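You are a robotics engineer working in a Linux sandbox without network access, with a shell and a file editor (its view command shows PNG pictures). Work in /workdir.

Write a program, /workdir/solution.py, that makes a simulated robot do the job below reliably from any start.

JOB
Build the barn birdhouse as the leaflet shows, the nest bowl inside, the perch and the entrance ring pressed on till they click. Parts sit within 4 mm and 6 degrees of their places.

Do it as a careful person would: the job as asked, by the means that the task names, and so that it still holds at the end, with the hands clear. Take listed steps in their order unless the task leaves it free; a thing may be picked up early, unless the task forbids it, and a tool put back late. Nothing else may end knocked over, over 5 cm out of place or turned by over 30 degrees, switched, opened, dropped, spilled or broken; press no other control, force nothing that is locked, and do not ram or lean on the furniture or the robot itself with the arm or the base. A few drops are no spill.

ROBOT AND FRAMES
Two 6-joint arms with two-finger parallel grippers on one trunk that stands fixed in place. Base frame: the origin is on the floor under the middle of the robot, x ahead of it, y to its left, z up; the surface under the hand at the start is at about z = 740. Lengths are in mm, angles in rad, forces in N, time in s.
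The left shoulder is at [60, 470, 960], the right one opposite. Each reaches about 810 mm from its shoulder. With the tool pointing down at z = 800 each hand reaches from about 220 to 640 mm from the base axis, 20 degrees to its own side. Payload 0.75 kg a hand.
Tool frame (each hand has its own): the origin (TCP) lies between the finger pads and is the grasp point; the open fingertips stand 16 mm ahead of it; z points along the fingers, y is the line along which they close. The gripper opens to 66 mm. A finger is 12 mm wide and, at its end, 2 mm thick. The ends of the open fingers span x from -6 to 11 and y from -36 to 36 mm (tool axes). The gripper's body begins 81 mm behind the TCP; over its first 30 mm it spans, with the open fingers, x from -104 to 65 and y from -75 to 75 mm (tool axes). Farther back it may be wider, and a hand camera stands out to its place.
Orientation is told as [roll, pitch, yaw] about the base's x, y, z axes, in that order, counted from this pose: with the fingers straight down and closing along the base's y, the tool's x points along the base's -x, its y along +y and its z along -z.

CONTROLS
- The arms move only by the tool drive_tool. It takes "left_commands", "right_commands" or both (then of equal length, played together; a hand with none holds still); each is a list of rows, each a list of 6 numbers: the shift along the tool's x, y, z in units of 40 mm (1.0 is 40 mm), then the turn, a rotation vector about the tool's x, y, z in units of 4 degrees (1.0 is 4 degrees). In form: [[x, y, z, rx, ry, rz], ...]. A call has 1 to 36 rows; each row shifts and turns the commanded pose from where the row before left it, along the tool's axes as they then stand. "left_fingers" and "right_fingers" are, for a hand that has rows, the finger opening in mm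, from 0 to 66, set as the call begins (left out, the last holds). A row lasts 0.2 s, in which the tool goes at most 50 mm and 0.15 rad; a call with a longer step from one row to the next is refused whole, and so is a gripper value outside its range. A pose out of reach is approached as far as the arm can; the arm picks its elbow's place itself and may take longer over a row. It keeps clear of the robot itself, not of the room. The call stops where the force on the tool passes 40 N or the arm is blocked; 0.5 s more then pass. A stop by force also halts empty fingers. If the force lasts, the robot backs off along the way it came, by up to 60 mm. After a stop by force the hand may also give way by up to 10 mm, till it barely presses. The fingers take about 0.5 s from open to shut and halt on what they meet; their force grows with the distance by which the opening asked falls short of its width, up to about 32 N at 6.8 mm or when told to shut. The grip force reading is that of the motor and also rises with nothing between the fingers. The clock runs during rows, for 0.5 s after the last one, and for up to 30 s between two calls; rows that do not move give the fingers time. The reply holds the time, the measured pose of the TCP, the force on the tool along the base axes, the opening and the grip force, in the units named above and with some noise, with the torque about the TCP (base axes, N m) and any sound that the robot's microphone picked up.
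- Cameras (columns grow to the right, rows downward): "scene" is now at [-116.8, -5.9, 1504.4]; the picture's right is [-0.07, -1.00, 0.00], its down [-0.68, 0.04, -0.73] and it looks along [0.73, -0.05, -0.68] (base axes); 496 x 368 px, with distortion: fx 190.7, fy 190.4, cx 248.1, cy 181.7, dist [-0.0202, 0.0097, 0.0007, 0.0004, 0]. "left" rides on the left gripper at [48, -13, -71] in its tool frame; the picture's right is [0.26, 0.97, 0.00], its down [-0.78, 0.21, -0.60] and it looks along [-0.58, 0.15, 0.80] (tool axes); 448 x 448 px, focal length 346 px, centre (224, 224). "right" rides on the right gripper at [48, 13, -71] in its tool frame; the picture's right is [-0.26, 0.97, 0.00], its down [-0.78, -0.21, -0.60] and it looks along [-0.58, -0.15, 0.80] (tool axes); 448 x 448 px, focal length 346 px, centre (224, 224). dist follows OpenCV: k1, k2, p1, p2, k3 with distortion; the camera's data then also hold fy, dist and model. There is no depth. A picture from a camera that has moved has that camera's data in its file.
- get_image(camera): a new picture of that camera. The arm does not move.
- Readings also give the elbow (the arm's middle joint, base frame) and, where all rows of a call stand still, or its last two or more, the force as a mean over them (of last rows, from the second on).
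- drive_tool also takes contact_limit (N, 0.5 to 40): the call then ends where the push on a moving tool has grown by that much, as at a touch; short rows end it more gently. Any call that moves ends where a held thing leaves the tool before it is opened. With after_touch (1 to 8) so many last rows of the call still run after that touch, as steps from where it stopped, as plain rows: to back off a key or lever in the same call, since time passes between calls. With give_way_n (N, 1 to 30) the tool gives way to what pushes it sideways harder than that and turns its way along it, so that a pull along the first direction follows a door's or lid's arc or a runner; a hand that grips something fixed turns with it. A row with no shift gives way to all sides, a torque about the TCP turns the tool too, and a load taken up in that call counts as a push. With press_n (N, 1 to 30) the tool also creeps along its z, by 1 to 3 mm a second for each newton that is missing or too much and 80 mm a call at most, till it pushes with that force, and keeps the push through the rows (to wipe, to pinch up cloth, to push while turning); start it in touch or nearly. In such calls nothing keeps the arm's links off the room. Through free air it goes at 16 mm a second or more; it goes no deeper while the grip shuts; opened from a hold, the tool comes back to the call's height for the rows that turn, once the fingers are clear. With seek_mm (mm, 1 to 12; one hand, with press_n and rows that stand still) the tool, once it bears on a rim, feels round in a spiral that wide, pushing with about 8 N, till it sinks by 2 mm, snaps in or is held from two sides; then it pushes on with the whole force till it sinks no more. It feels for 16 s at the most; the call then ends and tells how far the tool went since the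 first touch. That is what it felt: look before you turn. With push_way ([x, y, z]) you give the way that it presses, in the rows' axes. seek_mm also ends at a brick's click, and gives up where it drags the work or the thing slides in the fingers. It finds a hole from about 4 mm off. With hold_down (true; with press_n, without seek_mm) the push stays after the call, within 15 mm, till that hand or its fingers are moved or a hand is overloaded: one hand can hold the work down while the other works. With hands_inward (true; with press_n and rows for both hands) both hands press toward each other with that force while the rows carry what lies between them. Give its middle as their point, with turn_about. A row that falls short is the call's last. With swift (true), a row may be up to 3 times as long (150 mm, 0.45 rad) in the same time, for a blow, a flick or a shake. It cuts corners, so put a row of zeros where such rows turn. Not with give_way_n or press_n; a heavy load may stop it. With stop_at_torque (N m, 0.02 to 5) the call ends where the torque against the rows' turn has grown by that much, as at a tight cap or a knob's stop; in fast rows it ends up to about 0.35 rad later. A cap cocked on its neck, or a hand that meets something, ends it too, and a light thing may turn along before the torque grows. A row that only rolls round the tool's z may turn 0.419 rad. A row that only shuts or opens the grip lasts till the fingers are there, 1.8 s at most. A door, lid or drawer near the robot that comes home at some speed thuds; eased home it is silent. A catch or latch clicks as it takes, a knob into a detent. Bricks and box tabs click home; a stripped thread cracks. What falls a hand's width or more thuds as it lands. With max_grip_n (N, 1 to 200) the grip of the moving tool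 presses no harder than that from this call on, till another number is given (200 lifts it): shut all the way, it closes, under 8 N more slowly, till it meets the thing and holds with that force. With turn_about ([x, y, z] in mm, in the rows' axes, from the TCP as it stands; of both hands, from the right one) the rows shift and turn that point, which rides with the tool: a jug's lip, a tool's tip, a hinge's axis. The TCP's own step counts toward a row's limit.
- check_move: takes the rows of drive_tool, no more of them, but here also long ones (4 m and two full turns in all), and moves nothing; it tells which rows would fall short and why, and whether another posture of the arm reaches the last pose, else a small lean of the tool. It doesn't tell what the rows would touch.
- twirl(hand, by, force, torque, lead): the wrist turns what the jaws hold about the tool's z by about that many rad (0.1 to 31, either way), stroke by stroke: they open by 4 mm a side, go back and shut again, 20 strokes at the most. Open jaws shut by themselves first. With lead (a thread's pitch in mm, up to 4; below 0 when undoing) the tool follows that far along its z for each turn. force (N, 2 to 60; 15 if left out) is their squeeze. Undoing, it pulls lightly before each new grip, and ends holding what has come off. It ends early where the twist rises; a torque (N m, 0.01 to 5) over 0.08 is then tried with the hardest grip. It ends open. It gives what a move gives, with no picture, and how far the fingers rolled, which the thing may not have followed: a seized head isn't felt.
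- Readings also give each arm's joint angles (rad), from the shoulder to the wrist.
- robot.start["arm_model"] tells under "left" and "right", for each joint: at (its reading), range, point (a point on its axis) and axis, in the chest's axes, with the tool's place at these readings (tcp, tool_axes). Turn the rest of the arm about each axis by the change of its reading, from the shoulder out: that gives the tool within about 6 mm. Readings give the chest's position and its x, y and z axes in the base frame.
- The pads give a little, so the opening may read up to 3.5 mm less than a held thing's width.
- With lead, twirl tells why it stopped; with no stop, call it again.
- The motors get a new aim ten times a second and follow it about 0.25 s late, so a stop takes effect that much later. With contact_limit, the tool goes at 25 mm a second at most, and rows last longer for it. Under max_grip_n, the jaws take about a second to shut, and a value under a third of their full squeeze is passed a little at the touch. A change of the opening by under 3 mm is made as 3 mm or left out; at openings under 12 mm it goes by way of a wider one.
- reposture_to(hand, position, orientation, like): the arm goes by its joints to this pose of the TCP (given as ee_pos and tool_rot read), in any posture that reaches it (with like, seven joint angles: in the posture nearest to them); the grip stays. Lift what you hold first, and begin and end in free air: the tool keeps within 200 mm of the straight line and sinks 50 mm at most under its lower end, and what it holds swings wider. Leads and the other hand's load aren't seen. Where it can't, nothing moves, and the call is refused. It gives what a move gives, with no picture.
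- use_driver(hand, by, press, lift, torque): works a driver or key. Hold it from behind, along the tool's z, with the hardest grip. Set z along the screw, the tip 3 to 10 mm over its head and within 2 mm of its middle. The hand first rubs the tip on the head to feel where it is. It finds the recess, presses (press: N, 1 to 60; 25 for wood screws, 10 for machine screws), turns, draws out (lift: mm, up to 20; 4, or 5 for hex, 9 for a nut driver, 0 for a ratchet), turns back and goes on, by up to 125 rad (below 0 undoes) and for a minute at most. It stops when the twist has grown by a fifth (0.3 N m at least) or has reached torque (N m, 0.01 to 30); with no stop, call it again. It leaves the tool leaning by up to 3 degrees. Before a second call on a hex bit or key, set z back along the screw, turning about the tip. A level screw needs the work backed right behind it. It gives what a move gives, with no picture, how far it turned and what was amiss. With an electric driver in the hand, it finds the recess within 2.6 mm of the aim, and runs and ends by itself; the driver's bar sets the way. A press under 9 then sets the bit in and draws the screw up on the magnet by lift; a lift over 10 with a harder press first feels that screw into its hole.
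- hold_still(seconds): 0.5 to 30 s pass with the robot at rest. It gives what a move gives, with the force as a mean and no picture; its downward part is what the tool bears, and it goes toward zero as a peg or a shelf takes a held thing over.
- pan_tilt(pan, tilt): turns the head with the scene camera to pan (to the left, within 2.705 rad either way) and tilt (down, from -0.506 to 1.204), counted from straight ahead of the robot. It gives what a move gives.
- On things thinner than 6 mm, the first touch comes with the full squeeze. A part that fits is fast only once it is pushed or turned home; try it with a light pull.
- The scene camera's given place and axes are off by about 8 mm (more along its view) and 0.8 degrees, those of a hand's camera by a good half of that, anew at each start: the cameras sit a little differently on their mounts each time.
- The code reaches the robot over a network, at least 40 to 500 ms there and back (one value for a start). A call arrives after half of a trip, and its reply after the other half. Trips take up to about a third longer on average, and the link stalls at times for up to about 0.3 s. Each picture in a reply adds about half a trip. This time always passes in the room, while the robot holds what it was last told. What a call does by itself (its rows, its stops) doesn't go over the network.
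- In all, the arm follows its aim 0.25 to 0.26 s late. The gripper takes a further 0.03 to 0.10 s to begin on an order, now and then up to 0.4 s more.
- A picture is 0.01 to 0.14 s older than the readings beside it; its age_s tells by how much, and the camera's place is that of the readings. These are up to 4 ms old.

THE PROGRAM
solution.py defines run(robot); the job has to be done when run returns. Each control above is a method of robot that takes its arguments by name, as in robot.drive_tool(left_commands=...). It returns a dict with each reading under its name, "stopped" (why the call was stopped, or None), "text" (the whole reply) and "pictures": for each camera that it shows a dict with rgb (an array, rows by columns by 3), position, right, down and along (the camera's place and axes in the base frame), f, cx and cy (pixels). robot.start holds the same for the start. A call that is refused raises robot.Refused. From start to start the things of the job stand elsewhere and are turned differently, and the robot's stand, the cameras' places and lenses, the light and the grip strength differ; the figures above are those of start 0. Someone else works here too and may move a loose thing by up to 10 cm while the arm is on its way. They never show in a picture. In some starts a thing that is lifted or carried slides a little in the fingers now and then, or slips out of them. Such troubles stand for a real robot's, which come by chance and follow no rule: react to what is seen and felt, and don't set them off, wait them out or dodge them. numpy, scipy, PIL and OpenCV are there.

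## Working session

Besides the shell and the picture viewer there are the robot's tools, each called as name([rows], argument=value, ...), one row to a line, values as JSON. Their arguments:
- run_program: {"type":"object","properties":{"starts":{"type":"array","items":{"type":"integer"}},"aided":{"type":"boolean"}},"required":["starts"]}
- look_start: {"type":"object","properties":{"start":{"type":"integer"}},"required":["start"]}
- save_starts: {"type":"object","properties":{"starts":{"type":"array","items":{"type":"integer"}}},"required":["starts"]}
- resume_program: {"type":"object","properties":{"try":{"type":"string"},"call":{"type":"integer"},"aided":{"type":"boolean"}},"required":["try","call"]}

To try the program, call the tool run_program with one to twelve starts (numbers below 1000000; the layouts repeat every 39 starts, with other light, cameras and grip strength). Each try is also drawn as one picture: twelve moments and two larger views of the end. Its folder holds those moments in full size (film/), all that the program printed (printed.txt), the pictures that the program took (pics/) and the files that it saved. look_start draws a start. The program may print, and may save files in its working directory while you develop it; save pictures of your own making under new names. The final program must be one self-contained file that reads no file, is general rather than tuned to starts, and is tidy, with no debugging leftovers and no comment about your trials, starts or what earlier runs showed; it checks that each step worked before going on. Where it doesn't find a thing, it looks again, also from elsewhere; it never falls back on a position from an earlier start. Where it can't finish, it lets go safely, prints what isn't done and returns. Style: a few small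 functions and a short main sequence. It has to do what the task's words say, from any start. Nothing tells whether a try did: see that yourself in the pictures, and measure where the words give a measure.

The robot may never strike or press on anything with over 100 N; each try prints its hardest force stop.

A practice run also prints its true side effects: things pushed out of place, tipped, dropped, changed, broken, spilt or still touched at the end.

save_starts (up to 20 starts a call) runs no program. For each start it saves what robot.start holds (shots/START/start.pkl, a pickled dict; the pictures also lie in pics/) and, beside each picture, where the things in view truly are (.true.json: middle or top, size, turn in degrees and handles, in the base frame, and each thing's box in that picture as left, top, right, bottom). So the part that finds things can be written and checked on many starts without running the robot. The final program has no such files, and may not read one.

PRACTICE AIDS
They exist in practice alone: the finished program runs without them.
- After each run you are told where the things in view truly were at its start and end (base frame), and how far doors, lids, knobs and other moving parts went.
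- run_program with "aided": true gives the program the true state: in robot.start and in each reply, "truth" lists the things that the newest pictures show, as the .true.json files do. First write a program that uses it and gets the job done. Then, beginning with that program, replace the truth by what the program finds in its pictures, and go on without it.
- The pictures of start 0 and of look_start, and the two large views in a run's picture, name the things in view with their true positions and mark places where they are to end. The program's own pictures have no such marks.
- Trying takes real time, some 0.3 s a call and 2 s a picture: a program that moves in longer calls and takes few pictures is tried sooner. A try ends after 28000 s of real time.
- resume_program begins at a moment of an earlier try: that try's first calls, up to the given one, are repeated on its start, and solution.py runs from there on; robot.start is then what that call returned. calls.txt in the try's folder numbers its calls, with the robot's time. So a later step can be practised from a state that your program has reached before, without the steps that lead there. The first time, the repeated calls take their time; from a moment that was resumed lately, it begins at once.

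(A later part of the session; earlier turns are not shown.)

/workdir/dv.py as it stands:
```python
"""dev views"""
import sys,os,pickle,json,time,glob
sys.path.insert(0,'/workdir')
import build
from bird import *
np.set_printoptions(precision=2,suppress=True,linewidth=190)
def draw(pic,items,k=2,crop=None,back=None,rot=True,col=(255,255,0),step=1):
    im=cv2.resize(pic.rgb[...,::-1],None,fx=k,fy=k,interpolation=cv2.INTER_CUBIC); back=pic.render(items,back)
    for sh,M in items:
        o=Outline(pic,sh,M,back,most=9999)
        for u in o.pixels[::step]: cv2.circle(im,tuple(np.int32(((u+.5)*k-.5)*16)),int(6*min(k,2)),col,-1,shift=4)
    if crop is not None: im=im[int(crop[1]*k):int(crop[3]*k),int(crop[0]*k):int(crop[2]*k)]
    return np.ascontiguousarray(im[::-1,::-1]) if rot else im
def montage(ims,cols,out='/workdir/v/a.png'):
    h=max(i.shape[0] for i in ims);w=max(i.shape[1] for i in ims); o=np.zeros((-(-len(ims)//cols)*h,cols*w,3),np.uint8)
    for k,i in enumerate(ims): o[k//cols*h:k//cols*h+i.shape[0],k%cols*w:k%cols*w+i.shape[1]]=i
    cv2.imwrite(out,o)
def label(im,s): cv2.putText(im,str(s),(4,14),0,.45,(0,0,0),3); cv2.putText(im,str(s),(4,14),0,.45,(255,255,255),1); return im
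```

```bash
cd /workdir && cat src/sb_main.py && cat src/sa_build.py
```

```text
def run(robot):
    builder = Builder(robot)
    try:
        builder.survey()
        for name in PARTS:
            builder.mount(name)
        builder.return_board()
        undone = builder.review()
    except (Trouble, robot.Refused) as trouble:
        print("Stopped:", trouble)
        undone = [name for name in PARTS if name not in builder.places]
    builder.retire()
    print("Not in place: " + ", ".join(undone) if undone else "The birdhouse is built.")

# ---------------------------------------------------------------- handling the parts

class Handler(Scout):
    """Picks parts up, carries them and puts them down."""

    def __init__(self, robot):
        super().__init__(robot)
        self.places, self.snapped, self.oriented = {}, set(), set()

    def behold(self, hand, name, scale=1):
        self.eyes.take(hand)
        self.world.slacken(name, scale)
        return self.eyes.measure(name)

    def seize(self, name, move):
        """Closes the fingers on a part."""
        world, hand, arm, part = self.world, move.hand, self.arms[move.hand], move.part

        def tool(back):
            return world.pose(name) @ move.grasp @ shift(0, 0, -back)
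        arm.travel(backward(hand, tool(BACK_OFF)), part.opening)
        for back in (26, 17) if name == "floor" else (20, 0):
            if not self.behold(hand, name, .7):
                raise Lost(name)
            arm.glide(tool(back), 7)
        arm.settle(tool(back), 1)
        if back:
            arm.glide(tool(0), 4)
            log('      entered', to_twist(inv(tool(0)) @ arm.tool()) * [1, 1, 1, 57, 57, 57])
        if (inv(tool(0)) @ arm.tool())[2, 3] < (-5.5 if back else -3.5) or gap(tool(0), arm.tool())[0] > 7:
            world.blocked.append(tool(0))
            arm.let_go(part.opening)
            raise Trouble(f"the way to the {name} is blocked")
        width = arm.grip(0)
        log('gripped', name, width, to_twist(inv(tool(0)) @ arm.tool()) * [1, 1, 1, 57, 57, 57])
        if abs(width - part.width + 1) > 5:
            arm.let_go(part.opening)
            raise Trouble(f"the fingers missed the {name}")
        self.move, self.source = move, world.pose(name, "board")
        askew = to_twist(shift(-PAD) @ inv(tool(0)) @ arm.tool() @ shift(PAD)) * [1, 0, 1, 0, 1, 0]
        world.put(name, hand, inv(move.grasp @ about(PAD, to_pose(askew))), spread(.8, .8))
        arm.load, arm.unladen = name, arm.sag

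    def pick(self, name, move):
        world, hand, arm, part = self.world, move.hand, self.arms[move.hand], move.part
        out = (world.pose("floor") @ part.mouth)[:3, 2] if world.parent[name] == "floor" else Z
        self.arms[OTHER[hand]].park()
        self.seize(name, move)
        if name == "floor":
            arm.sag = arm.sag + LADEN
            arm.follow(skid(world, hand, arm.carried()), free=False)
            log('skid', arm.joints())
        arm.glide(shift(out * part.lift) @ arm.tool(), 5, free=False)
        self.check_hold(hand, name, 2)
        log('in hand', name, world.opening[hand], to_twist(shift(-PAD) @ world.pose(name, hand) @ move.grasp @ shift(PAD)) * [1, 1, 1, 57, 57, 57])

    def pass_on(self, name, site):
        """Gives a part that was picked up as it lay to the other hand."""
        (joints, move), giver, opening = passing(self.world, name, site), self.arms[self.move.hand], self.move.part.opening
        self.arms[move.hand].park()
        giver.travel(joints)
        self.check_hold(giver.hand, name, 2)
        self.seize(name, move)
        self.source = RACKED.get(name, shift(-100, 200 * np.sign(SHOULDER[move.hand][1]), 0))
        giver.let_go(opening)
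        giver.park()
        self.check_hold(move.hand, name, 2)

    def check_hold(self, hand, name, scale=1):
        if self.world.opening[hand] < 3 or not self.behold(hand, name, scale):
            raise Lost(name)

    def let_go(self, hand, name):
        self.arms[hand].let_go(self.move.part.opening - 4 * (name == "floor"))

    def lower(self, hand, name, frame, look=True):
        """Stands the held part at a pose."""
        arm, above = self.arms[hand], 7 + 12 * (name in RACKED)

        def tool(height):
            return shift(0, 0, height) @ frame @ inv(self.world.pose(name, hand))
        arm.travel(backward(hand, tool(PARTS[name].lift)))
        if look:
            self.check_hold(hand, name)
        arm.glide(tool(above), 7)
        arm.settle(tool(above), 2)
        arm.glide(tool(-5 if name == "floor" else -3), 2, free=False)

    def regrip(self, hand, name):
        """Stands a part that has slid in the fingers where it came from, and takes hold of it anew."""
        world, arm = self.world, self.arms[hand]
        if name in LOOSE:
            return self.set_down(hand, name, world.pose("board") @ self.source)
        self.lower(hand, name, world.pose("board") @ self.source)
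        self.check_hold(hand, name, 2)
        tool = world.pose(name) @ self.move.grasp
        arm.grip(PARTS[name].width + 8)
        arm.glide(tool, 3)
        arm.settle(tool, 1.5)
        arm.grip(0)
        world.put(name, hand, inv(self.move.grasp), spread(1.5, 1.5))
        arm.glide(shift(Z * PARTS[name].lift) @ arm.tool(), 5, free=False)
        self.check_hold(hand, name, 2)

    def set_down(self, hand, name, frame):
        world = self.world
        self.lower(hand, name, frame)
        log('set down', to_twist(inv(frame) @ world.pose(name)) * [1, 1, 1, 57, 57, 57])
        reached = world.pose(name)
        if reached[2, 3] > frame[2, 3] + 8:
            self.arms[hand].glide(shift(0, 0, 30) @ self.arms[hand].tool(), 5)
            raise Trouble(f"something lies where the {name} is to stand")
        yaw = np.degrees(to_twist(reached @ inv(frame))[5])
        self.eyes.rest(name, shift(reached[:2, 3], frame[2, 3]) @ spin(Z, yaw) @ pose(frame[:3, :3]), 2.5, 2.5)
        self.let_go(hand, name)
        if not self.behold(hand, name):
            raise Lost(name)

    def shift_aside(self, name, site):
        """Moves a loose part to where it is better taken. False if there is no such move."""
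        move, frame = relay(self.world, name, site) or (None, None)
        if move:
            log('relay', name, move.hand, move.ease, frame[:3, 3])
            self.pick(name, move)
            self.set_down(move.hand, name, frame)
        return bool(move)

    def drag(self, hand, grasp, way):
        """Slides the board over the table by one of its racks."""
        world, arm = self.world, self.arms[hand]

        def tool(back):
            return world.pose("board") @ grasp @ shift(0, 0, -back)
        self.arms[OTHER[hand]].park()
        arm.travel(backward(hand, tool(BACK_OFF)), RACK_OPENING)
        self.eyes.take(hand)
        self.eyes.measure_all(world.known())
        arm.glide(tool(0), 7)
        arm.settle(tool(0), 1.5)
        if abs(arm.grip(0) - 24) < 4:
            point = carry(arm.tool(), PAD)
            with contextlib.suppress(Trouble):
                arm.haul(way)
            self.follow_board(point, (carry(arm.tool(), PAD) - point) * [1, 1, 0])
        arm.let_go(RACK_OPENING)
        self.locate_board(hand)

    def follow_board(self, point, moved):
        """Notes that a point of the board has moved; pulled off its middle, the board turns as well."""
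        board = self.world.pose("board")
        lever = (point - board[:3, 3]) * [1, 1, 0]
        yaw = np.degrees(np.cross(lever, moved)[2] / (lever @ lever + 230 ** 2))
        log('board moved', moved, yaw)
        move = adjoint(inv(board) @ shift(point))
        cover = move @ spread((3, 3, .2), (.1, .1, 2)) @ move.T
        self.world.put("board", None, shift(moved) @ about(point, spin(Z, yaw)) @ board, cover)

    def locate_board(self, hand):
        """Measures the board anew by the house and by what else stands on it."""
        point = self.world.pose("floor")[:3, 3]
        for slant in (1, .3, 2):
            wish = unit(unit((point - SHOULDER[hand]) * [1, 1, 0]) * slant - Z)
            if self.watch(hand, point, 280, wish, ignore=SHAPES) and (self.eyes.measure("floor") or self.eyes.spot("floor")):
                self.eyes.measure_all(self.world.known())
                return log('board', to_twist(self.world.pose('board')) * [1, 1, 1, 57, 57, 57])
        raise Trouble("the floor is not to be seen")

    def splay(self):
        """How much farther apart the gables' tops are than their feet."""
        return np.subtract(*[carry(self.world.pose(name, "floor"), Z * NOTCH)[1] for name in GABLES]) - 108

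    def square_up(self):
        """Leans both gables against the walls with a fingertip each, as the beam's friction keeps them splayed."""
        world, touches = self.world, {}

        def tool(hand, depth):
            touch, inward = touches[hand]
            return world.pose("floor") @ shift(inward * depth) @ touch
        for arm in self.arms.values():
            arm.park()
        for hand, name in zip(HANDS, GABLES):
            touches[hand] = nudging(world, hand, name)
            self.arms[hand].travel(backward(hand, tool(hand, -40)), 0)
            self.eyes.take(hand)
            self.eyes.measure_all(["floor", name])
            self.arms[hand].glide(tool(hand, -9), 8)
            self.arms[hand].settle(tool(hand, -9), 1)
        for hand, arm in self.arms.items():
            arm.follow(backward(hand, [tool(hand, depth) for depth in np.linspace(-8, 2, 8)]), free=False)
            log('nudge', hand, to_twist(inv(world.pose('floor', None)) @ arm.tool() @ inv(touches[hand][0]))[:3], (world.pose(hand, 'floor') - touches[hand][0])[:3, 3])
        for hand, arm in self.arms.items():
            arm.glide(tool(hand, -40), 8)
        for name in [*GABLES, "beam"]:
            world.put(name, "floor", self.places[name], world.slack(name) * 2)

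    def clinch(self, name, hand, fitting=None):
        """Squeezes the perch or the ring home, with one finger behind the gable. True at its snap."""
        arm, (opening, width), grasp = self.arms[hand], PINCHES[name][2:], pinching(self.world, name, hand)
        clear, reached, heard = (148 - grasp[2, 3]) / -grasp[2, 2], opening, ""

        def tool(back):
            return self.world.pose("floor") @ grasp @ shift(0, 0, -back)
        arm.travel(backward(hand, tool(clear)), opening)
        if not self.behold(hand, "floor") | self.eyes.measure("front gable"):
            raise Lost("floor")
        with contextlib.suppress(Trouble):
            arm.glide(tool(3), 7)
            arm.settle(tool(3), 1.2)
            arm.glide(tool(0), 1.5, free=False)
            if norm((inv(tool(0)) @ arm.tool())[:3, 3] * [1, .6, .7]) < 4:
                reached, heard = arm.grip(width - 12), arm.heard
                log('clinch', hand, grasp[:3, 2], reached, heard, arm.reply[hand + '_gripper_force'], to_twist(inv(tool(0)) @ arm.tool()) * [1, 1, 1, 57, 57, 57])
            if fitting and abs(reached - width) < 3 and not SNAP.search(heard):
                heard = fitting.rock(tool(0)[:3, 2])
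        if SNAP.search(heard):
            self.snapped.add(name)
        else:
            self.world.blocked.append(tool(0))
        arm.grip(opening)
        arm.glide(tool(clear), 8)
        self.world.slacken("floor", 2)
        if reached < width - 5 and name not in self.snapped:
            raise Lost(name)
        return name in self.snapped


SNAP = re.compile("snap|click")
PECKS = [(0, 0), (0, 0), (0, .6), (0, -.6), (.6, 0), (-.6, 0), (0, 1.2), (0, -1.2)]
# For parts that go in by one edge first: the sides that edge may be on, and stations (mm to that side, mm up, tilt).
INTO_SLOT = [(-2, 2, 10), (-2, -3, 10), (2, -3.5, 10), (2, -4, 0), (.6, -7, 0)]
HOOKS = {"flower gable": ([Y], INTO_SLOT), "front gable": ([-Y], INTO_SLOT),
         "beam": ([X, -X], [(-3, 2, 18), (-3, -4, 18), (1.8, -4, 18), (1.8, -4, 0), (.6, -7, 0)]),
         "ring": ([Y], [(2, 1, 8), (2, -2.5, 8), (-1.5, -3, 8), (-1.2, -4, 2), (-.5, -5.5, 1)])}


class Fitting:
    """Brings a held part to its place. Motions are told in the mouth's frame, from where the part begins to enter."""

    def __init__(self, builder, name):
        self.builder, self.world, self.name, self.part = builder, builder.world, name, PARTS[name]
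        self.hand, self.place = builder.move.hand, self.part.place @ builder.move.turn
        self.arm, self.cameras, self.hosts = builder.arms[self.hand], [self.hand], HOSTS.get(name, ["floor"])
        self.tip = inv(self.place) @ self.part.mouth @ shift(0, 0, -self.part.depth)
        self.hold = self.world.pose(name, self.hand) @ self.tip
        self.weights = np.r_[1, 1, .3, np.maximum(self.part.half[::-1] * .5, 12), max(self.part.half.max() * .8, 12)]

    def mouth(self):
        """The mouth's pose, as the parts that form it really stand."""
        frames = [self.world.pose(host) @ inv(self.builder.places[host]) for host in self.hosts]
        if len(frames) == 1:
            return frames[0] @ self.part.mouth
        ends = [carry(frame, self.part.mouth[:3, 3] + Y * y) for frame, y in zip(frames, (54, -54))]
        return pose((self.world.pose("floor") @ self.part.mouth)[:3, :3], np.mean(ends, 0))

    def tool(self, motion):
        return self.mouth() @ motion @ inv(self.hold)

    def reached(self):
        return inv(self.mouth()) @ self.world.pose(self.name) @ self.tip

    def sunk(self):
        """How deep the part is in, at its highest corner."""
        corners = carry(self.reached(), level(rect(*self.part.half * 1.6), 0))
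        return 0 if norm(corners.mean(0)[:2]) > 3 else -corners[:, 2].max()

    def report(self, tag):
        log(tag, to_twist(self.reached()) * [1, 1, 1, 57, 57, 57], round(self.sunk(), 1))

    def sight(self):
        """Measures the part and the house with the cameras that are on them."""
        world, eyes, seen, beside = self.world, self.builder.eyes, set(), set()
        bearing = list(dict.fromkeys(["floor", *self.hosts]))
        others = [name for name in self.builder.places if name not in [*bearing, self.name, "bowl"]]
        for name in [*bearing, *others, self.name]:
            world.slacken(name, .6 if name == "floor" else 1)
        for hand in self.cameras:
            eyes.take(hand)
            seen |= {name for name in bearing if eyes.measure(name, far=name not in seen)}
            beside |= set(eyes.measure_all(others))
            seen |= {name for name in [self.name] if eyes.measure(name, far=name not in seen)}
        self.report('sight')
        if self.name not in seen:
            raise Lost(self.name)
        if not seen & set(bearing) and len(beside) < 2:
            raise Lost("floor")

    def hover(self, motion, within):
        self.hold = self.world.pose(self.name, self.hand) @ self.tip
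        self.arm.glide(self.tool(shift(0, 0, 4) @ motion), 4)
        self.arm.settle(self.tool(motion), within, self.hold, self.weights)
        self.report('hover')

    def slide(self, motions, short=False):
        tools = np.array([self.tool(motion) for motion in motions])
< truncated lines 311-323 >
....world.pose("floor")[:3, :3] @ (X - Z * .4)
        if self.name != "bowl" and self.builder.post(other, point, 200, wish, ignore=[self.name]):
            self.cameras.insert(0, other)
        self.sight()
        self.hover(shift(0, aside * 2, 6), 1.6)

    def hampered(self):
        """Whether the part has slid so far in the fingers that the hand can't bring it home."""
        slid = norm(carry(inv(self.builder.move.grasp) @ self.world.pose(self.hand, self.name), PAD) - PAD)
        joints = backward(self.hand, self.tool(shift(0, 0, -self.part.depth)))
        clear = Room(self.world, self.hand, [self.name]).clearance(joints, self.part.width)[0]
        log('hampered?', round(slid, 1), round(clear, 1), round(leeway(joints), 2))
        return slid > 16 or slid > 4 and (clear < -1 or leeway(joints) < -.05)

    def circling(self, radius, z):
        """A rubbing motion. On the roof it keeps across the ridge, as the gables would tilt along it."""
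        angles, twist = np.linspace(0, 4 * np.pi, 20), radius / max(self.part.half.max(), 25)
        sizes = np.minimum(angles / np.pi, 1) * np.minimum(4 - angles / np.pi, 1)
        return [shift(radius * size * np.cos(angle), radius * size * np.sin(angle) * (self.name not in ROOF), z)
                @ spin(Z, np.degrees(twist * size * np.sin(angle * 1.5)) * .7) for angle, size in zip(angles, sizes)]

    def hook(self):
        """Tilts one edge into the mouth, draws it against the rim and swings the part on. False if there is no room."""
        (sides, stations), options = HOOKS[self.name], []
        rows = np.vstack([np.linspace(first, second, 4, False) for first, second in zip(stations, stations[1:])])
        room = Room(self.world, self.hand, SHAPES)
        for side in sides:
            edge = side * (self.part.half @ np.abs(side[:2]))
            motions = [shift(side * mm + Z * z) @ about(edge, spin(np.cross(Z, side), tilt)) for mm, z, tilt in rows]
            joints = backward(self.hand, [self.tool(motion) for motion in motions])
            options.append((min(leeway(joints).min() * 100 + 4, room.clearance(joints, 20).min() - 6), side[0], motions))
        value, _, motions = max(options)
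        log('hook', [round(option[0], 1) for option in options])
        if value > 0:
            self.hover(motions[0], .8)
            self.slide(motions[1:])
        return value > 0

    def enter(self):
        """Gets the part's end into its mouth: by hooking it, by straight tries a little apart, and by feeling round."""
        for attempt, aim in enumerate(PECKS):
            self.sight()
            if not (self.name in HOOKS and (attempt % 2 == 0 or self.name == "ring") and self.hook()):
                self.hover(shift(aim, 1.8), .5)
                self.slide([shift(aim, z) for z in np.linspace(1, -3.5, 6)], short=True)
            for radius in (1.3, 2.3)[:attempt // 3 if self.name in (*GABLES, *ROOF, "perch") else attempt + 1]:
                if self.sunk() < 1.4:
                    self.slide(self.circling(radius, -3.5))
            if self.sunk() >= 1.4:
                return
            self.arm.glide(self.tool(shift(0, 0, 6)), 3)
        raise Trouble(f"the {self.name} does not go in")

    def seat(self):
        """Slides the part home, or as far as it goes before its snap."""
        depth = self.part.depth - 2 * (self.name in PINCHES)
        for radius, beyond in ((0, 1), (1, 2), (1.8, 4), (2.5, 6)):
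            if self.sunk() > depth - 1.6 - .8 * (self.name in ROOF):
                return
            zs = np.linspace(min(self.reached()[2, 3], -3.5), -depth - beyond, 8)
            self.slide([shift(0, 0, z) for z in zs] + (self.circling(radius, zs[-1]) if radius else []))
            if self.sunk() < .5:
                break
        if self.sunk() < depth / 2:
            raise Trouble(f"the {self.name} sticks")

    def rock(self, way):
        """Presses in the rim that lies along a way, while the other hand squeezes the near one. Gives what is heard."""
        far, self.arm.heard = unit(way @ self.mouth()[:3, :3] * [1, 1, 0]), ""
        for push, tilt in ((3, 2), (6, 4), (10, 4), (0, 0)):
            if tilt == 0 or not SNAP.search(self.arm.heard):
                motion = shift(0, 0, -self.part.depth - push) @ about(-24 * far, spin(np.cross(Z, far), tilt))
                self.arm.glide(self.tool(motion), 3, free=False)
                log('rock', push, tilt, self.arm.heard, self.world.opening, to_twist(self.reached()) * [1, 1, 1, 57, 57, 57])
        return self.arm.heard

    def straighten(self):
        """Draws a leaning roof back over the floor's middle by the part that sits on it."""
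        for gain in (1, 1.5, 2):
            lean = (self.world.pose(self.name, "floor") - self.place)[1, 3]
            log('lean', round(lean, 1), [round((self.world.pose(g, 'floor') @ shift(0, 0, 125))[1, 3], 1) for g in GABLES])
            if abs(lean) < 1.5:
                return
            self.slide([shift(0, -lean * gain * share, -self.part.depth) for share in (.3, .6, 1)])

    def release(self):
        offset = to_twist(inv(self.place) @ self.world.pose(self.name, "floor"))
        self.world.put(self.name, "floor", self.place, spread(1.5, 1.5), offset * .7)
        self.builder.places[self.name] = self.place
        self.builder.let_go(self.hand, self.name)
        self.sight()


class Builder(Handler):
    """Works through the leaflet, taking up each part from the state that it is in."""

    def site(self):
        """Where the floor is, or is to go: near enough for both arms, the path toward the right one."""
        if "floor" in self.places:
            return self.world.pose("floor")
        board = self.world.pose("board")
        return shift(carry(board, (-98, 12 - board[1, 3], 26)))

    def in_the_way(self, name):
        world, site = self.world, self.site()
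        plot = inv([site @ shift(0, -10, 0)]), np.array([[80, 90, 100]])
        near = distances(carry(world.pose(name), HULLS[name]), plot).min()
        return near < 12 or near < 60 and mounting(world, name, site).ease < 2

    def misplaced(self, name):
        if name == "floor" or name in self.snapped:
            return False
        part, frame = PARTS[name], self.world.pose(name, "floor")
        middle = shift(SHAPES[name].boxes[0].mean(0))
        mm, degrees = min([gap(frame @ like @ middle, part.place @ middle) for like in part.alike], key=lambda miss: miss[1])
        if len(part.alike) > 4:
            degrees = np.degrees(np.arccos(np.clip(frame[:3, 2] @ part.place[:3, 2], -1, 1)))
        log('off', name, round(mm, 1), round(degrees, 1))
        return (mm > 4.7 or degrees > 8) if name in PINCHES else (mm > 3.2 or degrees > 5)

    def at_the_brink(self, name):
        return carry(self.world.pose(name, "board"), HULLS[name])[:, 0].min() < -168

    def clear_of(self, hinders):
        """Moves one loose part that hinders aside. True if none does."""
        for name in SMALL:
            if name in self.world.parent and name not in self.places and hinders(name):
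                if not self.shift_aside(name, self.site()):
                    raise Trouble(f"the {name} is in the way")
                return False
        return True

    def racks(self, side):
        """The empty racks on one side of the board, or else all of them."""
        names = [name for name in RACKED if RACKED[name][1, 3] * side > 0]
        return [name for name in names if name in self.places] or names

    def drawn(self, side):
        """How far one side of the board has come from where it was."""
        return carry(self.world.pose("board"), Y * side * 220) - carry(self.home, Y * side * 220)

    def draw_nearer(self, name, mm):
        """Works toward drawing the board nearer on a part's side. False if it can come no nearer."""
        side = np.sign(self.world.pose(name, "board")[1, 3])
        hold = norm(self.drawn(side)) < 70 and handle(self.world, self.racks(side), -X * mm)
        if hold and self.clear_of(self.at_the_brink):
            self.drag(*hold, -X * mm)
        return bool(hold)

    def fetch(self, name):
        """Picks a part up, or first moves it or the board to where it is better taken."""
        toppled = name in TOPPLED and self.world.pose(name)[2, 2] < .9
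        if name in ("perch", "hat") and name not in self.oriented and not toppled:
            self.orient_hat() if name == "hat" else self.orient_perch()
            self.oriented.add(name)
        move = mounting(self.world, name, self.site())
        log('plan', name, move.hand, round(move.ease, 1), 'z', move.grasp[:3, 2])
        if name in LOOSE and move.ease <= 1 and self.shift_aside(name, self.site()):
            return
        if toppled and move.ease <= 1:
            move = raising(self.world, name)
            log('raising', name, move.hand, round(move.ease, 1), 'z', (self.world.pose(name) @ move.grasp)[:3, 2])
        if move.ease < (-.5 if name in LOOSE else 1.5) and self.draw_nearer(name, 50 if move.ease < -10 else 28):
            return
        if move.ease < -1.5:
            raise Trouble(f"the {name} is out of reach")
        self.pick(name, move)

    def return_board(self):
        """Pushes the board back if it was drawn far."""
        for _ in range(4):
            side = max((1, -1), key=lambda side: norm(self.drawn(side)))
            way = -self.drawn(side) * [1, 1, 0]
            hold = norm(way) > 36 and handle(self.world, self.racks(side), way)
            if not hold:
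                break
            self.drag(*hold, way)
        if norm(self.drawn(0)) > 45:
            raise Trouble("the board is not back in its place")

    def fit(self, name):
        if name == "floor":
            self.set_down(self.move.hand, name, self.site())
            self.places[name] = EYE
            return
        fitting = self.f = Fitting(self, name)
        fitting.approach()
        if fitting.hampered():
            fitting.arm.glide(fitting.tool(shift(0, 0, 24)), 4)
            self.arms[OTHER[fitting.hand]].park()
            return self.regrip(fitting.hand, name)
        try:
            fitting.enter()
            fitting.seat()
            if name == "ring" and not any(self.clinch(name, OTHER[fitting.hand], fitting) for _ in range(3)):
                raise Trouble("the ring did not click")
        except Trouble:
            fitting.arm.glide(fitting.tool(shift(0, 0, 24)), 4)
            raise
        if name in ROOF:
            fitting.straighten()
        fitting.release()
        log('splay', name == "beam" and self.splay())
        if name == "beam" and self.splay() > 1.3:
            self.square_up()

    def advance(self, name):
        """Takes the next step with a part. True once it is in place."""
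        world = self.world
        if name not in world.parent:
            raise Lost(name)
        elif world.parent[name] in HANDS:
            self.fit(name) if self.move.part is PARTS[name] else self.pass_on(name, self.site())
        elif name not in self.places:
            if name != "floor" or self.clear_of(self.in_the_way):
                self.fetch(name)
        elif self.misplaced(name):
            del self.places[name]
        elif name in PINCHES and name not in self.snapped:
            self.arms["left"].park()
            if not self.clinch(name, "right"):
                raise Trouble(f"the {name} did not click")
            world.put(name, "floor", self.places[name], spread(1, 1))
        else:
            return True
        return False

    def refind(self, name):
        """Looks for a lost part: in the fingers, where it last was, and then all over the board."""
        world = self.world
        for hand, arm in self.arms.items():
            if arm.load == name:
                if world.opening[hand] > 3 and self.regard(OTHER[hand], name):
                    return
                if world.opening[hand] > 3:
                    self.lower(hand, name, world.pose("board") @ self.source, look=False)
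                self.let_go(hand, name)
        if name == "floor":
            hand = self.nearer(world.pose(name)[:3, 3])
            with contextlib.suppress(Trouble):
                return self.locate_board(hand)
            self.overview([name])
            return self.locate_board(hand)
        last = [world.pose(name)[:3, 3]] if name in world.parent else []
        if name in FALLEN and world.parent.get(name) in (*HANDS, "floor"):
            self.eyes.traits[name] = FALLEN[name]
        world.forget(name)
        self.oriented.discard(name)
        place = self.places.pop(name, PARTS[name].place)
        if last and norm(last[0] - (self.site() @ place)[:3, 3]) < 40 and self.inspect(name, "floor", place):
            self.places[name] = place
        else:
            self.sweep([name], [np.r_[point[:2], BOARD + 15] for point in last])

    def mount(self, name):
        troubles = 0
        for _ in range(30):
            try:
                if self.advance(name):
                    return
            except Trouble as trouble:
                print(f"{name}: {trouble}")
                log('TROUBLE', trouble)
                troubles += 1
                if troubles > 5:
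                    raise
                if isinstance(trouble, Lost):
                    self.refind(trouble.name)
                elif name in LOOSE and self.world.parent[name] in HANDS and troubles % 2 == 0:
                    self.oriented.discard(name)
                    self.regrip(self.move.hand, name)
                    self.sweep(SMALL, [self.site()[:3, 3]])
        raise Trouble(f"the {name} does not get to its place")

    def review(self):
        """Looks the house over from both sides. Gives the parts that are not in place."""
        seen = {"floor", "bowl"}
        for hand in HANDS:
            self.arms[OTHER[hand]].park()
            point = carry(self.world.pose("floor"), (0, 0, 110))
            if self.watch(hand, point, 260, unit(point - SHOULDER[hand]), ignore=self.places):
                for name in self.places:
                    self.world.slacken(name)
                seen |= {name for name in self.places if name != "bowl" and self.eyes.measure(name, far=name not in seen)}
        log('review', seen)
        return [name for name in PARTS if name not in self.places or self.misplaced(name)]

    def retire(self):
        """Puts back what a hand still holds, and takes both hands away."""
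        for hand, arm in self.arms.items():
            if arm.load:
                name = arm.load
                with contextlib.suppress(Trouble, self.robot.Refused):
                    arm.glide(shift(0, 0, 30) @ arm.tool())
                    self.set_down(hand, name, self.world.pose("board") @ self.source)
        for arm in self.arms.values():
            with contextlib.suppress(Trouble, self.robot.Refused):
                if arm.load:
                    self.let_go(arm.hand, arm.load)
                arm.park()
```

```bash
cd /workdir && cat src/s9_scout.py; cat dropper.py; cat wrapper.py; cat devrun.py; cat ev.sh lg.sh
```

```text
# ---------------------------------------------------------------- finding the parts

SMALL = ("beam", "bowl", "hat", "ring", "cupola", "perch")
SWEEPS = [(-60, -290), (-60, 290), (-80, 150), (-80, -100), (110, -90), (110, 60), (90, 330), (-150, 380),
          (-150, -380), (60, -380), (170, 250)]


class Scout:
    """Moves the hand cameras about to calibrate the arms and to find things."""

    def __init__(self, robot):
        self.robot, self.world = robot, World()
        self.arms = {hand: Arm(robot, self.world, hand) for hand in HANDS}
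        self.eyes = Eyes(robot, self.world)

    def post(self, hand, point, distance, wish, unlike=(), ignore=()):
        """Turns a hand's camera on a point. False where the arm can't get a view."""
        for joints in itertools.islice(vantages(self.world, hand, point, distance, wish, unlike, ignore), 3):
            with contextlib.suppress(Trouble):
                self.arms[hand].travel(joints, OPEN)
                return True
        return False

    def watch(self, hand, *view, **options):
        if self.post(hand, *view, **options):
            self.eyes.take(hand)
            return True
        return False

    def nearer(self, point):
        """The hand on a point's side, or else the empty one; the other arm is parked."""
        hand = min(HANDS, key=lambda hand: (bool(self.arms[hand].load), norm(point - SHOULDER[hand])))
        self.arms[OTHER[hand]].park()
        return hand

    def overview(self, names):
        """Finds large things with the head's camera."""
        for arm in self.arms.values():
            arm.park()
        for pan, tilt in ((0, .9), (-.25, .8), (.25, 1)):
            self.robot.pan_tilt(pan=pan, tilt=tilt)
            self.eyes.take("scene")
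            if all(self.eyes.spot(name) for name in names):
                return
        raise Trouble(f"the {' or the '.join(names)} is not in sight")

    def calibrate(self, hand):
        """Views the floor from unlike postures, which tells the arm's errors."""
        used = []
        self.arms[OTHER[hand]].park()
        for distance in (300, 250, 280, 230, 250):
            if self.watch(hand, self.world.pose("floor")[:3, 3], distance, -Z * .4, used):
                used.append(self.world.joints(hand))
                if self.eyes.measure("floor", far=False) or self.eyes.spot("floor"):
                    self.eyes.measure_all([name for name in self.world.known() if name != "floor"])
                    for name in self.missing(SMALL) * (len(used) > 2):
                        self.eyes.spot(name)

    def missing(self, names):
        return [name for name in names if name not in self.world.parent]

    def sweep(self, names, first=()):
        """Looks over the board place by place, and then closer at what was glimpsed, till these things are found."""
        glimpsed, tried, board = [], [], self.world.pose("board")
        for point in [*first, *carry(board, level(SWEEPS, 15))]:
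            if self.missing(names) and self.watch(self.nearer(point), point, 290, -Z, ignore=SHAPES):
                self.eyes.measure_all(self.world.known())
                for name in [name for name in self.missing(names) if not self.eyes.spot(name)]:
                    glimpsed += self.eyes.glimpses(name)
        glimpsed.sort(key=lambda glimpse: (np.abs(carry(inv(board), glimpse[1])[:2]) > [170, 400]).any())
        while glimpsed and len(tried) < 14:
            name, point = glimpsed.pop(0)
            again = sum(norm(point - other) < 40 for other in tried)
            if self.missing([name]) and again < 3:
                tried.append(point)
                hand, size = self.nearer(point), np.ptp(HULLS[name], axis=0).max()
                wish = -Z + (0, unit(point - SHOULDER[hand]), X * .6)[again]
                if self.watch(hand, point, 160 + size, wish) and not self.eyes.spot(name):
                    glimpsed += self.eyes.glimpses(name)

    def regard(self, hand, name):
        """Measures a part that the other hand holds. True if it is seen."""
        frame = self.world.pose(name) @ shift(SHAPES[name].boxes[0].mean(0))
        for wish in (frame[:3, 1], -frame[:3, 1], -Z):
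            if self.watch(hand, frame[:3, 3], 220, wish, ignore=[name]):
                self.world.slacken(name, 2)
                if self.eyes.measure(name):
                    return True
        return False

    def inspect(self, name, parent, frame):
        """Looks for a thing at a given seat, from one side after another. True if it is there."""
        point = carry(self.world.pose(parent) @ frame, SHAPES[name].boxes[0].mean(0))
        for wish in (X - Z, Y - Z, -Y - Z):
            self.world.put(name, parent, frame, spread(1.5, 1.5))
            if self.watch(self.nearer(point), point, 230, wish * .6, ignore=[name]) and self.eyes.measure(name):
                return True
        self.world.forget(name)
        return False

    def close_up(self, name, wish):
        """Measures a loose part from near by. Gives how far the camera is toward its z, 0 if it isn't seen."""
        point = self.world.pose(name)[:3, 3]
        if self.watch(self.nearer(point), point, 150, wish * 2, ignore=[name]):
            if self.eyes.measure(name) or self.eyes.spot(name):
                return unit(self.world.pose(self.eyes.eye, name)[:3, 3])[2]
        return 0

    def orient_hat(self):
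        """Tells which way the hat's slot runs, by its dark."""
        if not any(self.close_up("hat", wish - Z) > .45 for wish in (0, X * .4, Y * .4)):
            raise Lost("hat")
        along, across = [self.eyes.brightness("hat", level(np.outer([-5, 5], way), 23.5)) for way in np.eye(2)]
        log('orient hat', along, across)
        self.eyes.rest("hat", self.world.pose("hat") @ (EYE if along < across else CROSSWISE), 1, 2)

    def orient_perch(self):
        """Tells which end of the perch has the dark socket."""
        axis, socket = self.world.pose("perch")[:3, 2], np.zeros(3)
        for wish in (axis - Z * .6, -axis - Z * .6, axis - Z, -axis - Z):
            toward = self.close_up("perch", wish)
            if abs(toward) > .45:
                inner, rim = np.array([[self.eyes.brightness("perch", level(circle(radius), z))
                                        for z in np.linspace(15, 21, 13) * np.sign(toward)] for radius in (2.4, 3.9)])
                socket += ((rim - inner).max() - .26) * np.sign(toward) * self.world.pose("perch")[:3, 2]
                log('orient perch', toward, (rim - inner).max(), socket)
            if norm(socket) > .4:
                break
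        if not socket.any():
            raise Lost("perch")
        frame = self.world.pose("perch")
        self.eyes.rest("perch", frame @ (EYE if socket @ frame[:3, 2] < 0 else spin(X, 180)), 1, 2)

    def survey(self):
        self.overview(["board", "floor"])
        for name, frame in RACKED.items():
            self.world.put(name, "board", frame, spread(.8, 1))
        for hand in HANDS:
            self.calibrate(hand)
        self.sweep(SMALL)
        self.home = self.world.pose("board")
import sys; sys.path.insert(0,'/workdir')
from devrun import *
def run(robot):
    dropping(robot,[['far wall','flower gable','first panel','cupola'],['near wall','front gable','second panel','hat'],['bowl','first panel','vane'],['first panel','second panel','hat','vane','cupola'],['flower gable','front gable','vane']])
    whole(robot)
import sys; sys.path.insert(0,'/workdir')
from devrun import *
def run(robot):
    whole(robot)
"""dev wrapper: logging, overlays, checkpoints"""
import sys,os,pickle,time,copy,traceback
sys.path.insert(0,'/workdir')
import bird, cv2; cv2.setNumThreads(1)
from bird import *
del run
np.set_printoptions(precision=2,suppress=True,linewidth=190)
class Proxy:
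    def __init__(s,robot,n=0): s._r=robot; s.n=n; s.start=robot.start; s.Refused=robot.Refused; s.t=0; s.last=None
    def __getattr__(s,k):
        f=getattr(s._r,k)
        def call(**kw):
            s.n+=1; r=f(**kw); s.t=r.get('time',s.t); s.last=r
            if r.get('stopped') or r.get('heard') or 'out of reach' in r.get('text',''): log('  !!',k,r.get('stopped'),r.get('heard'),r['text'][:260].replace('\n',' | '))
            if k!='get_image':
                h='left' if 'left_commands' in kw or kw.get('hand')=='left' else 'right'
                print(s.n,f'{s.t:.1f}',k,h,len(kw.get(h+'_commands',[])),np.round(r[h+'_ee_pos'],1),'F',np.round(r[h+'_ft_force'],0),'w',r[h+'_gripper_width'],'q',np.round(backward(h,read_pose(r,h)),3).tolist(),file=CALLF,flush=True)
            return r
        return call
P=[None]; SH=[0]
def log(*a):
    print(f'[{P[0].n} {P[0].t:.0f}s]',*a,file=LOGF,flush=True)
bird.log=log
def snap(world):
    w=copy.copy(world); w.state=world.state.copy(); w.cover=world.cover.astype(np.float64).copy()
    for k in ('parent','base','read','opening'): setattr(w,k,dict(getattr(world,k)))
    w.blocked=list(getattr(world,"blocked",[]))
    return w
_take=Eyes.take
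def take(s,camera):
    _take(s,camera); SH[0]=P[0].n
    s.rec=dict(n=P[0].n,data=P[0].last['pictures'][camera],camera=camera,cast=s.cast[camera].copy(),before=snap(s.world),fits=[],truth=P[0].last.get('truth'),mount=s.mount)
    dump(s)
def dump(s):
    s.rec['after']=snap(s.world); pickle.dump(s.rec,open(f'look_{s.rec["n"]:04d}.pkl','wb'))
Eyes.take=take
_measure=Eyes.measure
def measure(s,name,*a,**k):
    s.last=None; p0=s.world.pose(name,s.eye) if name in s.world.parent else None
    ok=_measure(s,name,*a,**k); f=s.last
    if f is not None:
        g=gap(p0,f.frame)
        log(f'    {s.eye[0]} {name}: {"ok" if ok else "NO"} q{f.quality:.2f} f{f.fill:.2f} n{f.count} s{f.surprise:.1f} d{g[0]:.1f}/{g[1]:.1f}'+(f' x{-s.scale}' if s.scale else ''))
        s.rec['fits'].append((name,f.frame,ok,f.quality)); dump(s)
    return ok
Eyes.measure=measure
_spot=Eyes.spot
def spot(s,name,*a,**k):
    t=time.time(); ok=_spot(s,name,*a,**k)
    if ok:
        F=s.world.pose(name); log(f'    {s.eye[0]} spot {name}: {F[:3,3].round(0)} yaw {np.degrees(np.arctan2(F[1,0],F[0,0])):.0f} ({time.time()-t:.1f}s)')
        s.rec['fits'].append((name,s.world.pose(name,s.eye),ok,0)); dump(s)
    return ok
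Eyes.spot=spot
def checkpoint(b,tag=''):
    r=b.robot; b.robot=b.eyes.robot=None
    for a in b.arms.values(): a.robot=None
    pickle.dump(b,open(f'ck_{r.n:04d}.pkl','wb')); attach(b,r); log('== checkpoint',tag)
def attach(b,r):
    b.robot=b.eyes.robot=r
    for a in b.arms.values(): a.robot=r
def begin(robot,n=0):
    global LOGF,CALLF
    CALLF=open('moves.txt','w'); LOGF=open('log.txt','w'); P[0]=Proxy(robot,n); return P[0]
def resume(robot,folder,n):
    r=begin(robot,n); b=pickle.load(open(f'/workdir/runs/{folder}/ck_{n:04d}.pkl','rb')); attach(b,r)
    for a in b.arms.values():
        if not hasattr(a,'sag'): a.sag=a.lags.mean(0); a.drag=DRAG; a.unladen=a.sag
    if not hasattr(b.world,"blocked"): b.world.blocked=[]
    if not hasattr(b,'places'): b.places={'floor':EYE,**{n:b.world.base[n] for n in b.world.known() if b.world.parent[n]=='floor'}}
    return b

def whole(robot,folder=None,n=0,upto=None,before=None):
    if folder: b=resume(robot,folder,n)
    else: b=Builder(begin(robot))
    try:
        if before: before(b)
        if not folder: b.survey(); checkpoint(b,'survey')
        for name in PARTS:
            if name in b.places and (name not in PINCHES or name in b.snapped): continue
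            b.mount(name); checkpoint(b,name)
            if name==upto: print('UPTO',name); return
        b.return_board()
        print('ALL DONE',b.review())
    except Exception as e: log(traceback.format_exc()); print('FAILED',repr(e))
    try: b.retire()
    except Exception as e: log(traceback.format_exc()); print('RETIRE FAILED',repr(e))

def dropping(robot,sets):
    """dev: lets parts fall after the lift, once each"""
    rng=np.random.default_rng(int(abs(robot.start['pictures']['left']['rgb'].astype(int).sum()))); todo=set(sets[rng.integers(len(sets))])
    fit=Builder.fit
    def fit2(s,name):
        if name in todo:
            todo.discard(name); arm=s.arms[s.move.hand]; way=unit((s.site()[:3,3]-arm.tool()[:3,3])*[1,1,0])*rng.uniform(0,50)*(name not in GABLES or .5)
            arm.glide(shift(0,0,rng.uniform(15,50))@arm.tool()); arm.glide(shift(way)@arm.tool()); arm.grip(PARTS[name].width+5); arm.grip(0)
            log('DROPPED',name); raise Lost(name)
        return fit(s,name)
    Builder.fit=fit2; print('drops',todo)
#!/bin/bash
# ev.sh run from to: events only
X='\] \+[lrs] \|settle\|sight\|hover\|slide\|in hand\|checkpoint\|^ \|^Trace' ./lg.sh $1 ${2:-0} ${3:-9999} | cut -c1-${C:-120}
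#!/bin/bash
# lg.sh run from to : log without rack measurements
awk -v a=${2:-0} -v b=${3:-99999} '{ if (match($0,/^\[[0-9]+/)) n=substr($0,2,RLENGTH-1)+0; if (n>=a && n<=b) print }' /workdir/runs/$1/log.txt | cut -c1-${W:-200} | grep -v "${X:-zzzz}" | sed -e 's/  */ /g'
```

```bash
cd /workdir && ls runs | grep 038; grep -n -i "perch" runs/038_start231/log.txt | cut -c1-200 | head -80
```

```text
038_start195
038_start196
038_start198
038_start201
038_start205
038_start211
038_start228
038_start231
21:[13 51s] spot score perch 0
30:[16 67s] spot score perch 0
38:[19 79s] spot score perch 0.77
39:[19 79s]     l spot perch: [ 382. -604.  756.] yaw 173 (0.7s)
69:[35 148s]     r perch: ok q0.47 f0.68 n48 s3.3 d2.3/3.1
88:[43 174s]     r perch: ok q0.59 f0.76 n75 s1.3 d0.4/6.1
111:[55 207s]     r perch: ok q0.30 f0.69 n83 s2.3 d0.5/16.5
114:[57 210s]     r perch: ok q0.63 f0.83 n70 s1.5 d0.2/6.0
535:[375 873s]     r perch: NO q0.45 f0.78 n91 s2.7 d5.4/4.9 x4
536:[375 873s] spot score perch 0.85
537:[375 873s]     r spot perch: [ 389. -605.  752.] yaw 4 (0.8s)
538:[375 873s] orient perch 0.7618475513140247 0.075410604 [0.18 0.03 0.  ]
539:[378 884s]     r perch: ok q0.71 f0.67 n101 s4.9 d1.2/0.3
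540:[378 884s] orient perch -0.9055791935125778 1.1039257 [1.02 0.14 0.01]
541:[378 884s] plan perch right 7.3 z [ 0.79  0.   -0.62]
542:[380 892s]     r perch: ok q0.86 f0.84 n65 s0.4 d0.4/0.3
543:[382 894s]     r perch: ok q0.79 f0.83 n52 s0.4 d0.2/0.1
546:[386 900s] gripped perch 11.4 [ 0.49 -1.53  0.59  0.2   0.25  0.75]
547:[388 903s]     r perch: ok q0.76 f0.67 n40 s0.7 d0.9/1.9
548:[388 903s] in hand perch 11.4 [ 0.02  0.44 -0.29 -0.34  1.61 -0.08]
554:[391 916s]     l perch: ok q0.73 f0.76 n50 s1.2 d0.6/1.9
557:[392 916s]     r perch: ok q0.63 f0.76 n38 s1.3 d0.3/0.2
567:[395 921s]     l perch: ok q0.82 f0.71 n42 s0.7 d0.3/1.0
570:[396 921s]     r perch: ok q0.61 f0.81 n38 s1.7 d0.3/0.3
585:[405 936s]     l perch: ok q0.55 f0.65 n34 s0.9 d0.6/1.4
588:[406 936s]     r perch: ok q0.70 f0.79 n39 s3.2 d0.6/0.4
595:[408 939s]     l perch: ok q0.74 f0.67 n42 s0.7 d0.3/1.0
598:[409 939s]     r perch: ok q0.62 f0.80 n38 s2.4 d0.4/1.1
609:[414 947s]     l perch: ok q0.54 f0.61 n33 s1.3 d1.1/0.9
612:[415 947s]     r perch: ok q0.48 f0.78 n39 s3.1 d0.6/1.2
619:[418 953s]     l perch: NO q0.09 f0.09 n49 s0.6 d0.3/0.7
622:[419 953s]     r perch: NO q0.10 f0.14 n49 s0.8 d0.5/0.9
624:[419 953s] TROUBLE the perch is not where it was
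625:[422 965s]     r perch: ok q0.30 f0.54 n69 s3.3 d4.6/1.9
626:[422 965s] off perch 4.5 1.9
633:[431 989s] TROUBLE the perch is not where it was
634:[433 995s]     r perch: NO q0.30 f0.52 n56 s2.5 d6.0/4.2
635:[435 1000s]     r perch: NO q0.07 f0.08 n70 s2.2 d4.9/1.3
636:[437 1008s]     r perch: NO q0.31 f0.24 n26 s0.7 d1.5/0.9 x1
645:[439 1010s] spot score perch 0
651:[441 1018s] spot score perch 0
658:[444 1028s] spot score perch 0
666:[447 1039s] spot score perch 0
671:[449 1043s] spot score perch 0
676:[451 1047s] spot score perch 0
679:[453 1050s] spot score perch 0
681:[456 1061s] spot score perch 0
682:[458 1064s] spot score perch 0
686:[461 1074s] spot score perch 0
690:[463 1078s] spot score perch 0
692:[466 1092s] spot score perch 0
693:[466 1092s] TROUBLE the perch is not where it was
699:[469 1104s] spot score perch 0
706:[472 1115s] spot score perch 0
714:[475 1126s] spot score perch 0
719:[477 1130s] spot score perch 0
724:[479 1134s] spot score perch 0
727:[481 1136s] spot score perch 0
729:[484 1148s] spot score perch 0
730:[486 1151s] spot score perch 0
734:[489 1161s] spot score perch 0
738:[491 1165s] spot score perch 0
740:[494 1179s] spot score perch 0
741:[494 1179s] TROUBLE the perch is not where it was
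747:[497 1191s] spot score perch 0
754:[500 1202s] spot score perch 0
762:[503 1213s] spot score perch 0
767:[505 1217s] spot score perch 0
772:[507 1221s] spot score perch 0
775:[509 1224s] spot score perch 0
777:[512 1235s] spot score perch 0
778:[514 1238s] spot score perch 0
782:[517 1248s] spot score perch 0
786:[519 1252s] spot score perch 0
788:[522 1266s] spot score perch 0
789:[522 1266s] TROUBLE the perch is not where it was
795:[525 1278s] spot score perch 0
802:[528 1289s] spot score perch 0
810:[531 1300s] spot score perch 0
815:[533 1304s] spot score perch 0
```

```bash
cd /workdir && X='\] \+[lrs] \(floor\|near wall\|far wall\|flower\)' ./lg.sh 038_start231 386 437 | cut -c1-170
```

```text
[386 900s] gripped perch 11.4 [ 0.49 -1.53 0.59 0.2 0.25 0.75]
[388 903s] r perch: ok q0.76 f0.67 n40 s0.7 d0.9/1.9
[388 903s] in hand perch 11.4 [ 0.02 0.44 -0.29 -0.34 1.61 -0.08]
[391 916s] l front gable: ok q0.45 f0.44 n336 s0.8 d0.2/0.2
[391 916s] l perch: ok q0.73 f0.76 n50 s1.2 d0.6/1.9
[392 916s] r front gable: ok q0.67 f0.78 n158 s1.7 d0.4/0.1
[392 916s] r perch: ok q0.63 f0.76 n38 s1.3 d0.3/0.2
[392 916s] sight [ 3.54 3.92 25.94 -1.49 -0.01 1. ] 0
[394 921s] settle 1 [ 1.39 -0.53 1.48 -0.24 -0.35 0.73] -4.5
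[394 921s] hover [ 1.39 -0.53 7.48 -0.24 -0.35 0.73] -7.5
[394 921s] hampered? 0.9 12.4 0.37
[395 921s] l front gable: ok q0.47 f0.49 n349 s0.5 d0.2/0.0
[395 921s] l perch: ok q0.82 f0.71 n42 s0.7 d0.3/1.0
[396 921s] r front gable: ok q0.77 f0.84 n237 s1.9 d0.3/0.1
[396 921s] r perch: ok q0.61 f0.81 n38 s1.7 d0.3/0.3
[396 921s] sight [ 1.33 -0.11 7.62 -0.7 -0.52 0.82] -7.7
[398 925s] settle 1 [ 0.64 0.12 -0.5 -0.56 -0.53 0.92] -7.8
[399 927s] settle 1 [ 0.26 -0.87 0.98 -0.56 -0.46 0.83] -7.2
[400 928s] settle 1 [ 1.68 1.56 0.26 -0.17 -0.43 0.76] -7.8
[401 930s] settle 1 [ 0.19 1.06 -0.27 -0.18 -0.61 0.5 ] -8.2
[402 932s] settle 1 [ 0.61 0.42 -0.03 -0.7 -0.57 0.61] -8.2
[403 934s] settle 1 [ 0.02 0.07 0.85 -0.04 -0.64 0.67] -8.2
[403 934s] hover [ 0.02 0.07 2.65 -0.04 -0.64 0.67] -2.7
[404 936s] slide [ 0.42 -1.1 -1.66 -0.94 -1.29 1.26] 1.6
[405 936s] l front gable: ok q0.48 f0.45 n339 s2.2 d0.4/2.0
[405 936s] l perch: ok q0.55 f0.65 n34 s0.9 d0.6/1.4
[406 936s] r front gable: ok q0.86 f0.86 n284 s1.9 d0.3/0.2
[406 936s] r perch: ok q0.70 f0.79 n39 s3.2 d0.6/0.4
[406 936s] sight [-0.23 -0.89 -0.37 2.37 -1.2 1.18] 0.2
[408 939s] l front gable: ok q0.41 f0.45 n343 s1.5 d0.1/1.5
[408 939s] l perch: ok q0.74 f0.67 n42 s0.7 d0.3/1.0
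[409 939s] r front gable: ok q0.73 f0.81 n257 s2.5 d0.4/0.2
[409 939s] r perch: ok q0.62 f0.80 n38 s2.4 d0.4/1.1
[409 939s] sight [-1.78 -0.11 4.66 -0.27 0.07 -0.41] -4.7
[411 943s] settle 1 [-0.37 -0.61 0.45 -0.31 -0.44 0.49] -5.6
[412 945s] settle 1 [ 0.23 0.3 -0.25 -0.44 -0.49 0.41] -5.8
[412 945s] hover [ 0.23 0.3 1.55 -0.44 -0.49 0.41] -1.6
[413 947s] slide [ 0.7 1.46 -3.77 -0.21 -0.69 1.37] 3.7
[414 947s] l front gable: ok q0.33 f0.45 n333 s1.1 d0.3/0.4
[414 947s] l perch: ok q0.54 f0.61 n33 s1.3 d1.1/0.9
[415 947s] r front gable: ok q0.82 f0.84 n180 s1.0 d0.2/0.1
[415 947s] r perch: ok q0.48 f0.78 n39 s3.1 d0.6/1.2
[415 947s] sight [ 0.15 0.61 -5.51 -0.05 -1.08 1.78] 5.5
[418 953s] l front gable: ok q0.45 f0.44 n322 s0.5 d0.1/0.2
[418 953s] l perch: NO q0.09 f0.09 n49 s0.6 d0.3/0.7
[419 953s] r front gable: ok q0.73 f0.75 n348 s2.4 d0.4/0.2
[419 953s] r perch: NO q0.10 f0.14 n49 s0.8 d0.5/0.9
[419 953s] sight [ 0.41 0.29 -6.92 -0.19 -0.67 0.73] 6.9
[419 953s] TROUBLE the perch is not where it was
[422 965s] r perch: ok q0.30 f0.54 n69 s3.3 d4.6/1.9
[422 965s] off perch 4.5 1.9
[422 965s] pinching (np.float64(3.0), 0)
[424 973s] r front gable: ok q0.52 f0.44 n256 s1.7 d0.2/0.2
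[426 979s] settle 1 [1.44 0.9 1.81 0.17 0.06 0.1 ] 0.5
[427 981s] settle 1 [ 0.78 -0.29 -0.8 -0.15 -0.18 0.22] 2.2
[429 984s] clinch right [ 0.09 -0. -1. ] 31.7 1.2 [-0.59 -0.83 1.43 0.12 0.23 -0.01]
[431 989s] TROUBLE the perch is not where it was
[433 995s] r perch: NO q0.30 f0.52 n56 s2.5 d6.0/4.2
[435 1000s] r perch: NO q0.07 f0.08 n70 s2.2 d4.9/1.3
[437 1008s] r perch: NO q0.31 f0.24 n26 s0.7 d1.5/0.9 x1
```

```bash
cd /workdir && python lk.py 038_start231 408@perch 409@perch 414@perch 415@perch 418@perch 419@perch 422@perch 433@perch c=4
```

```text
(no output)
```

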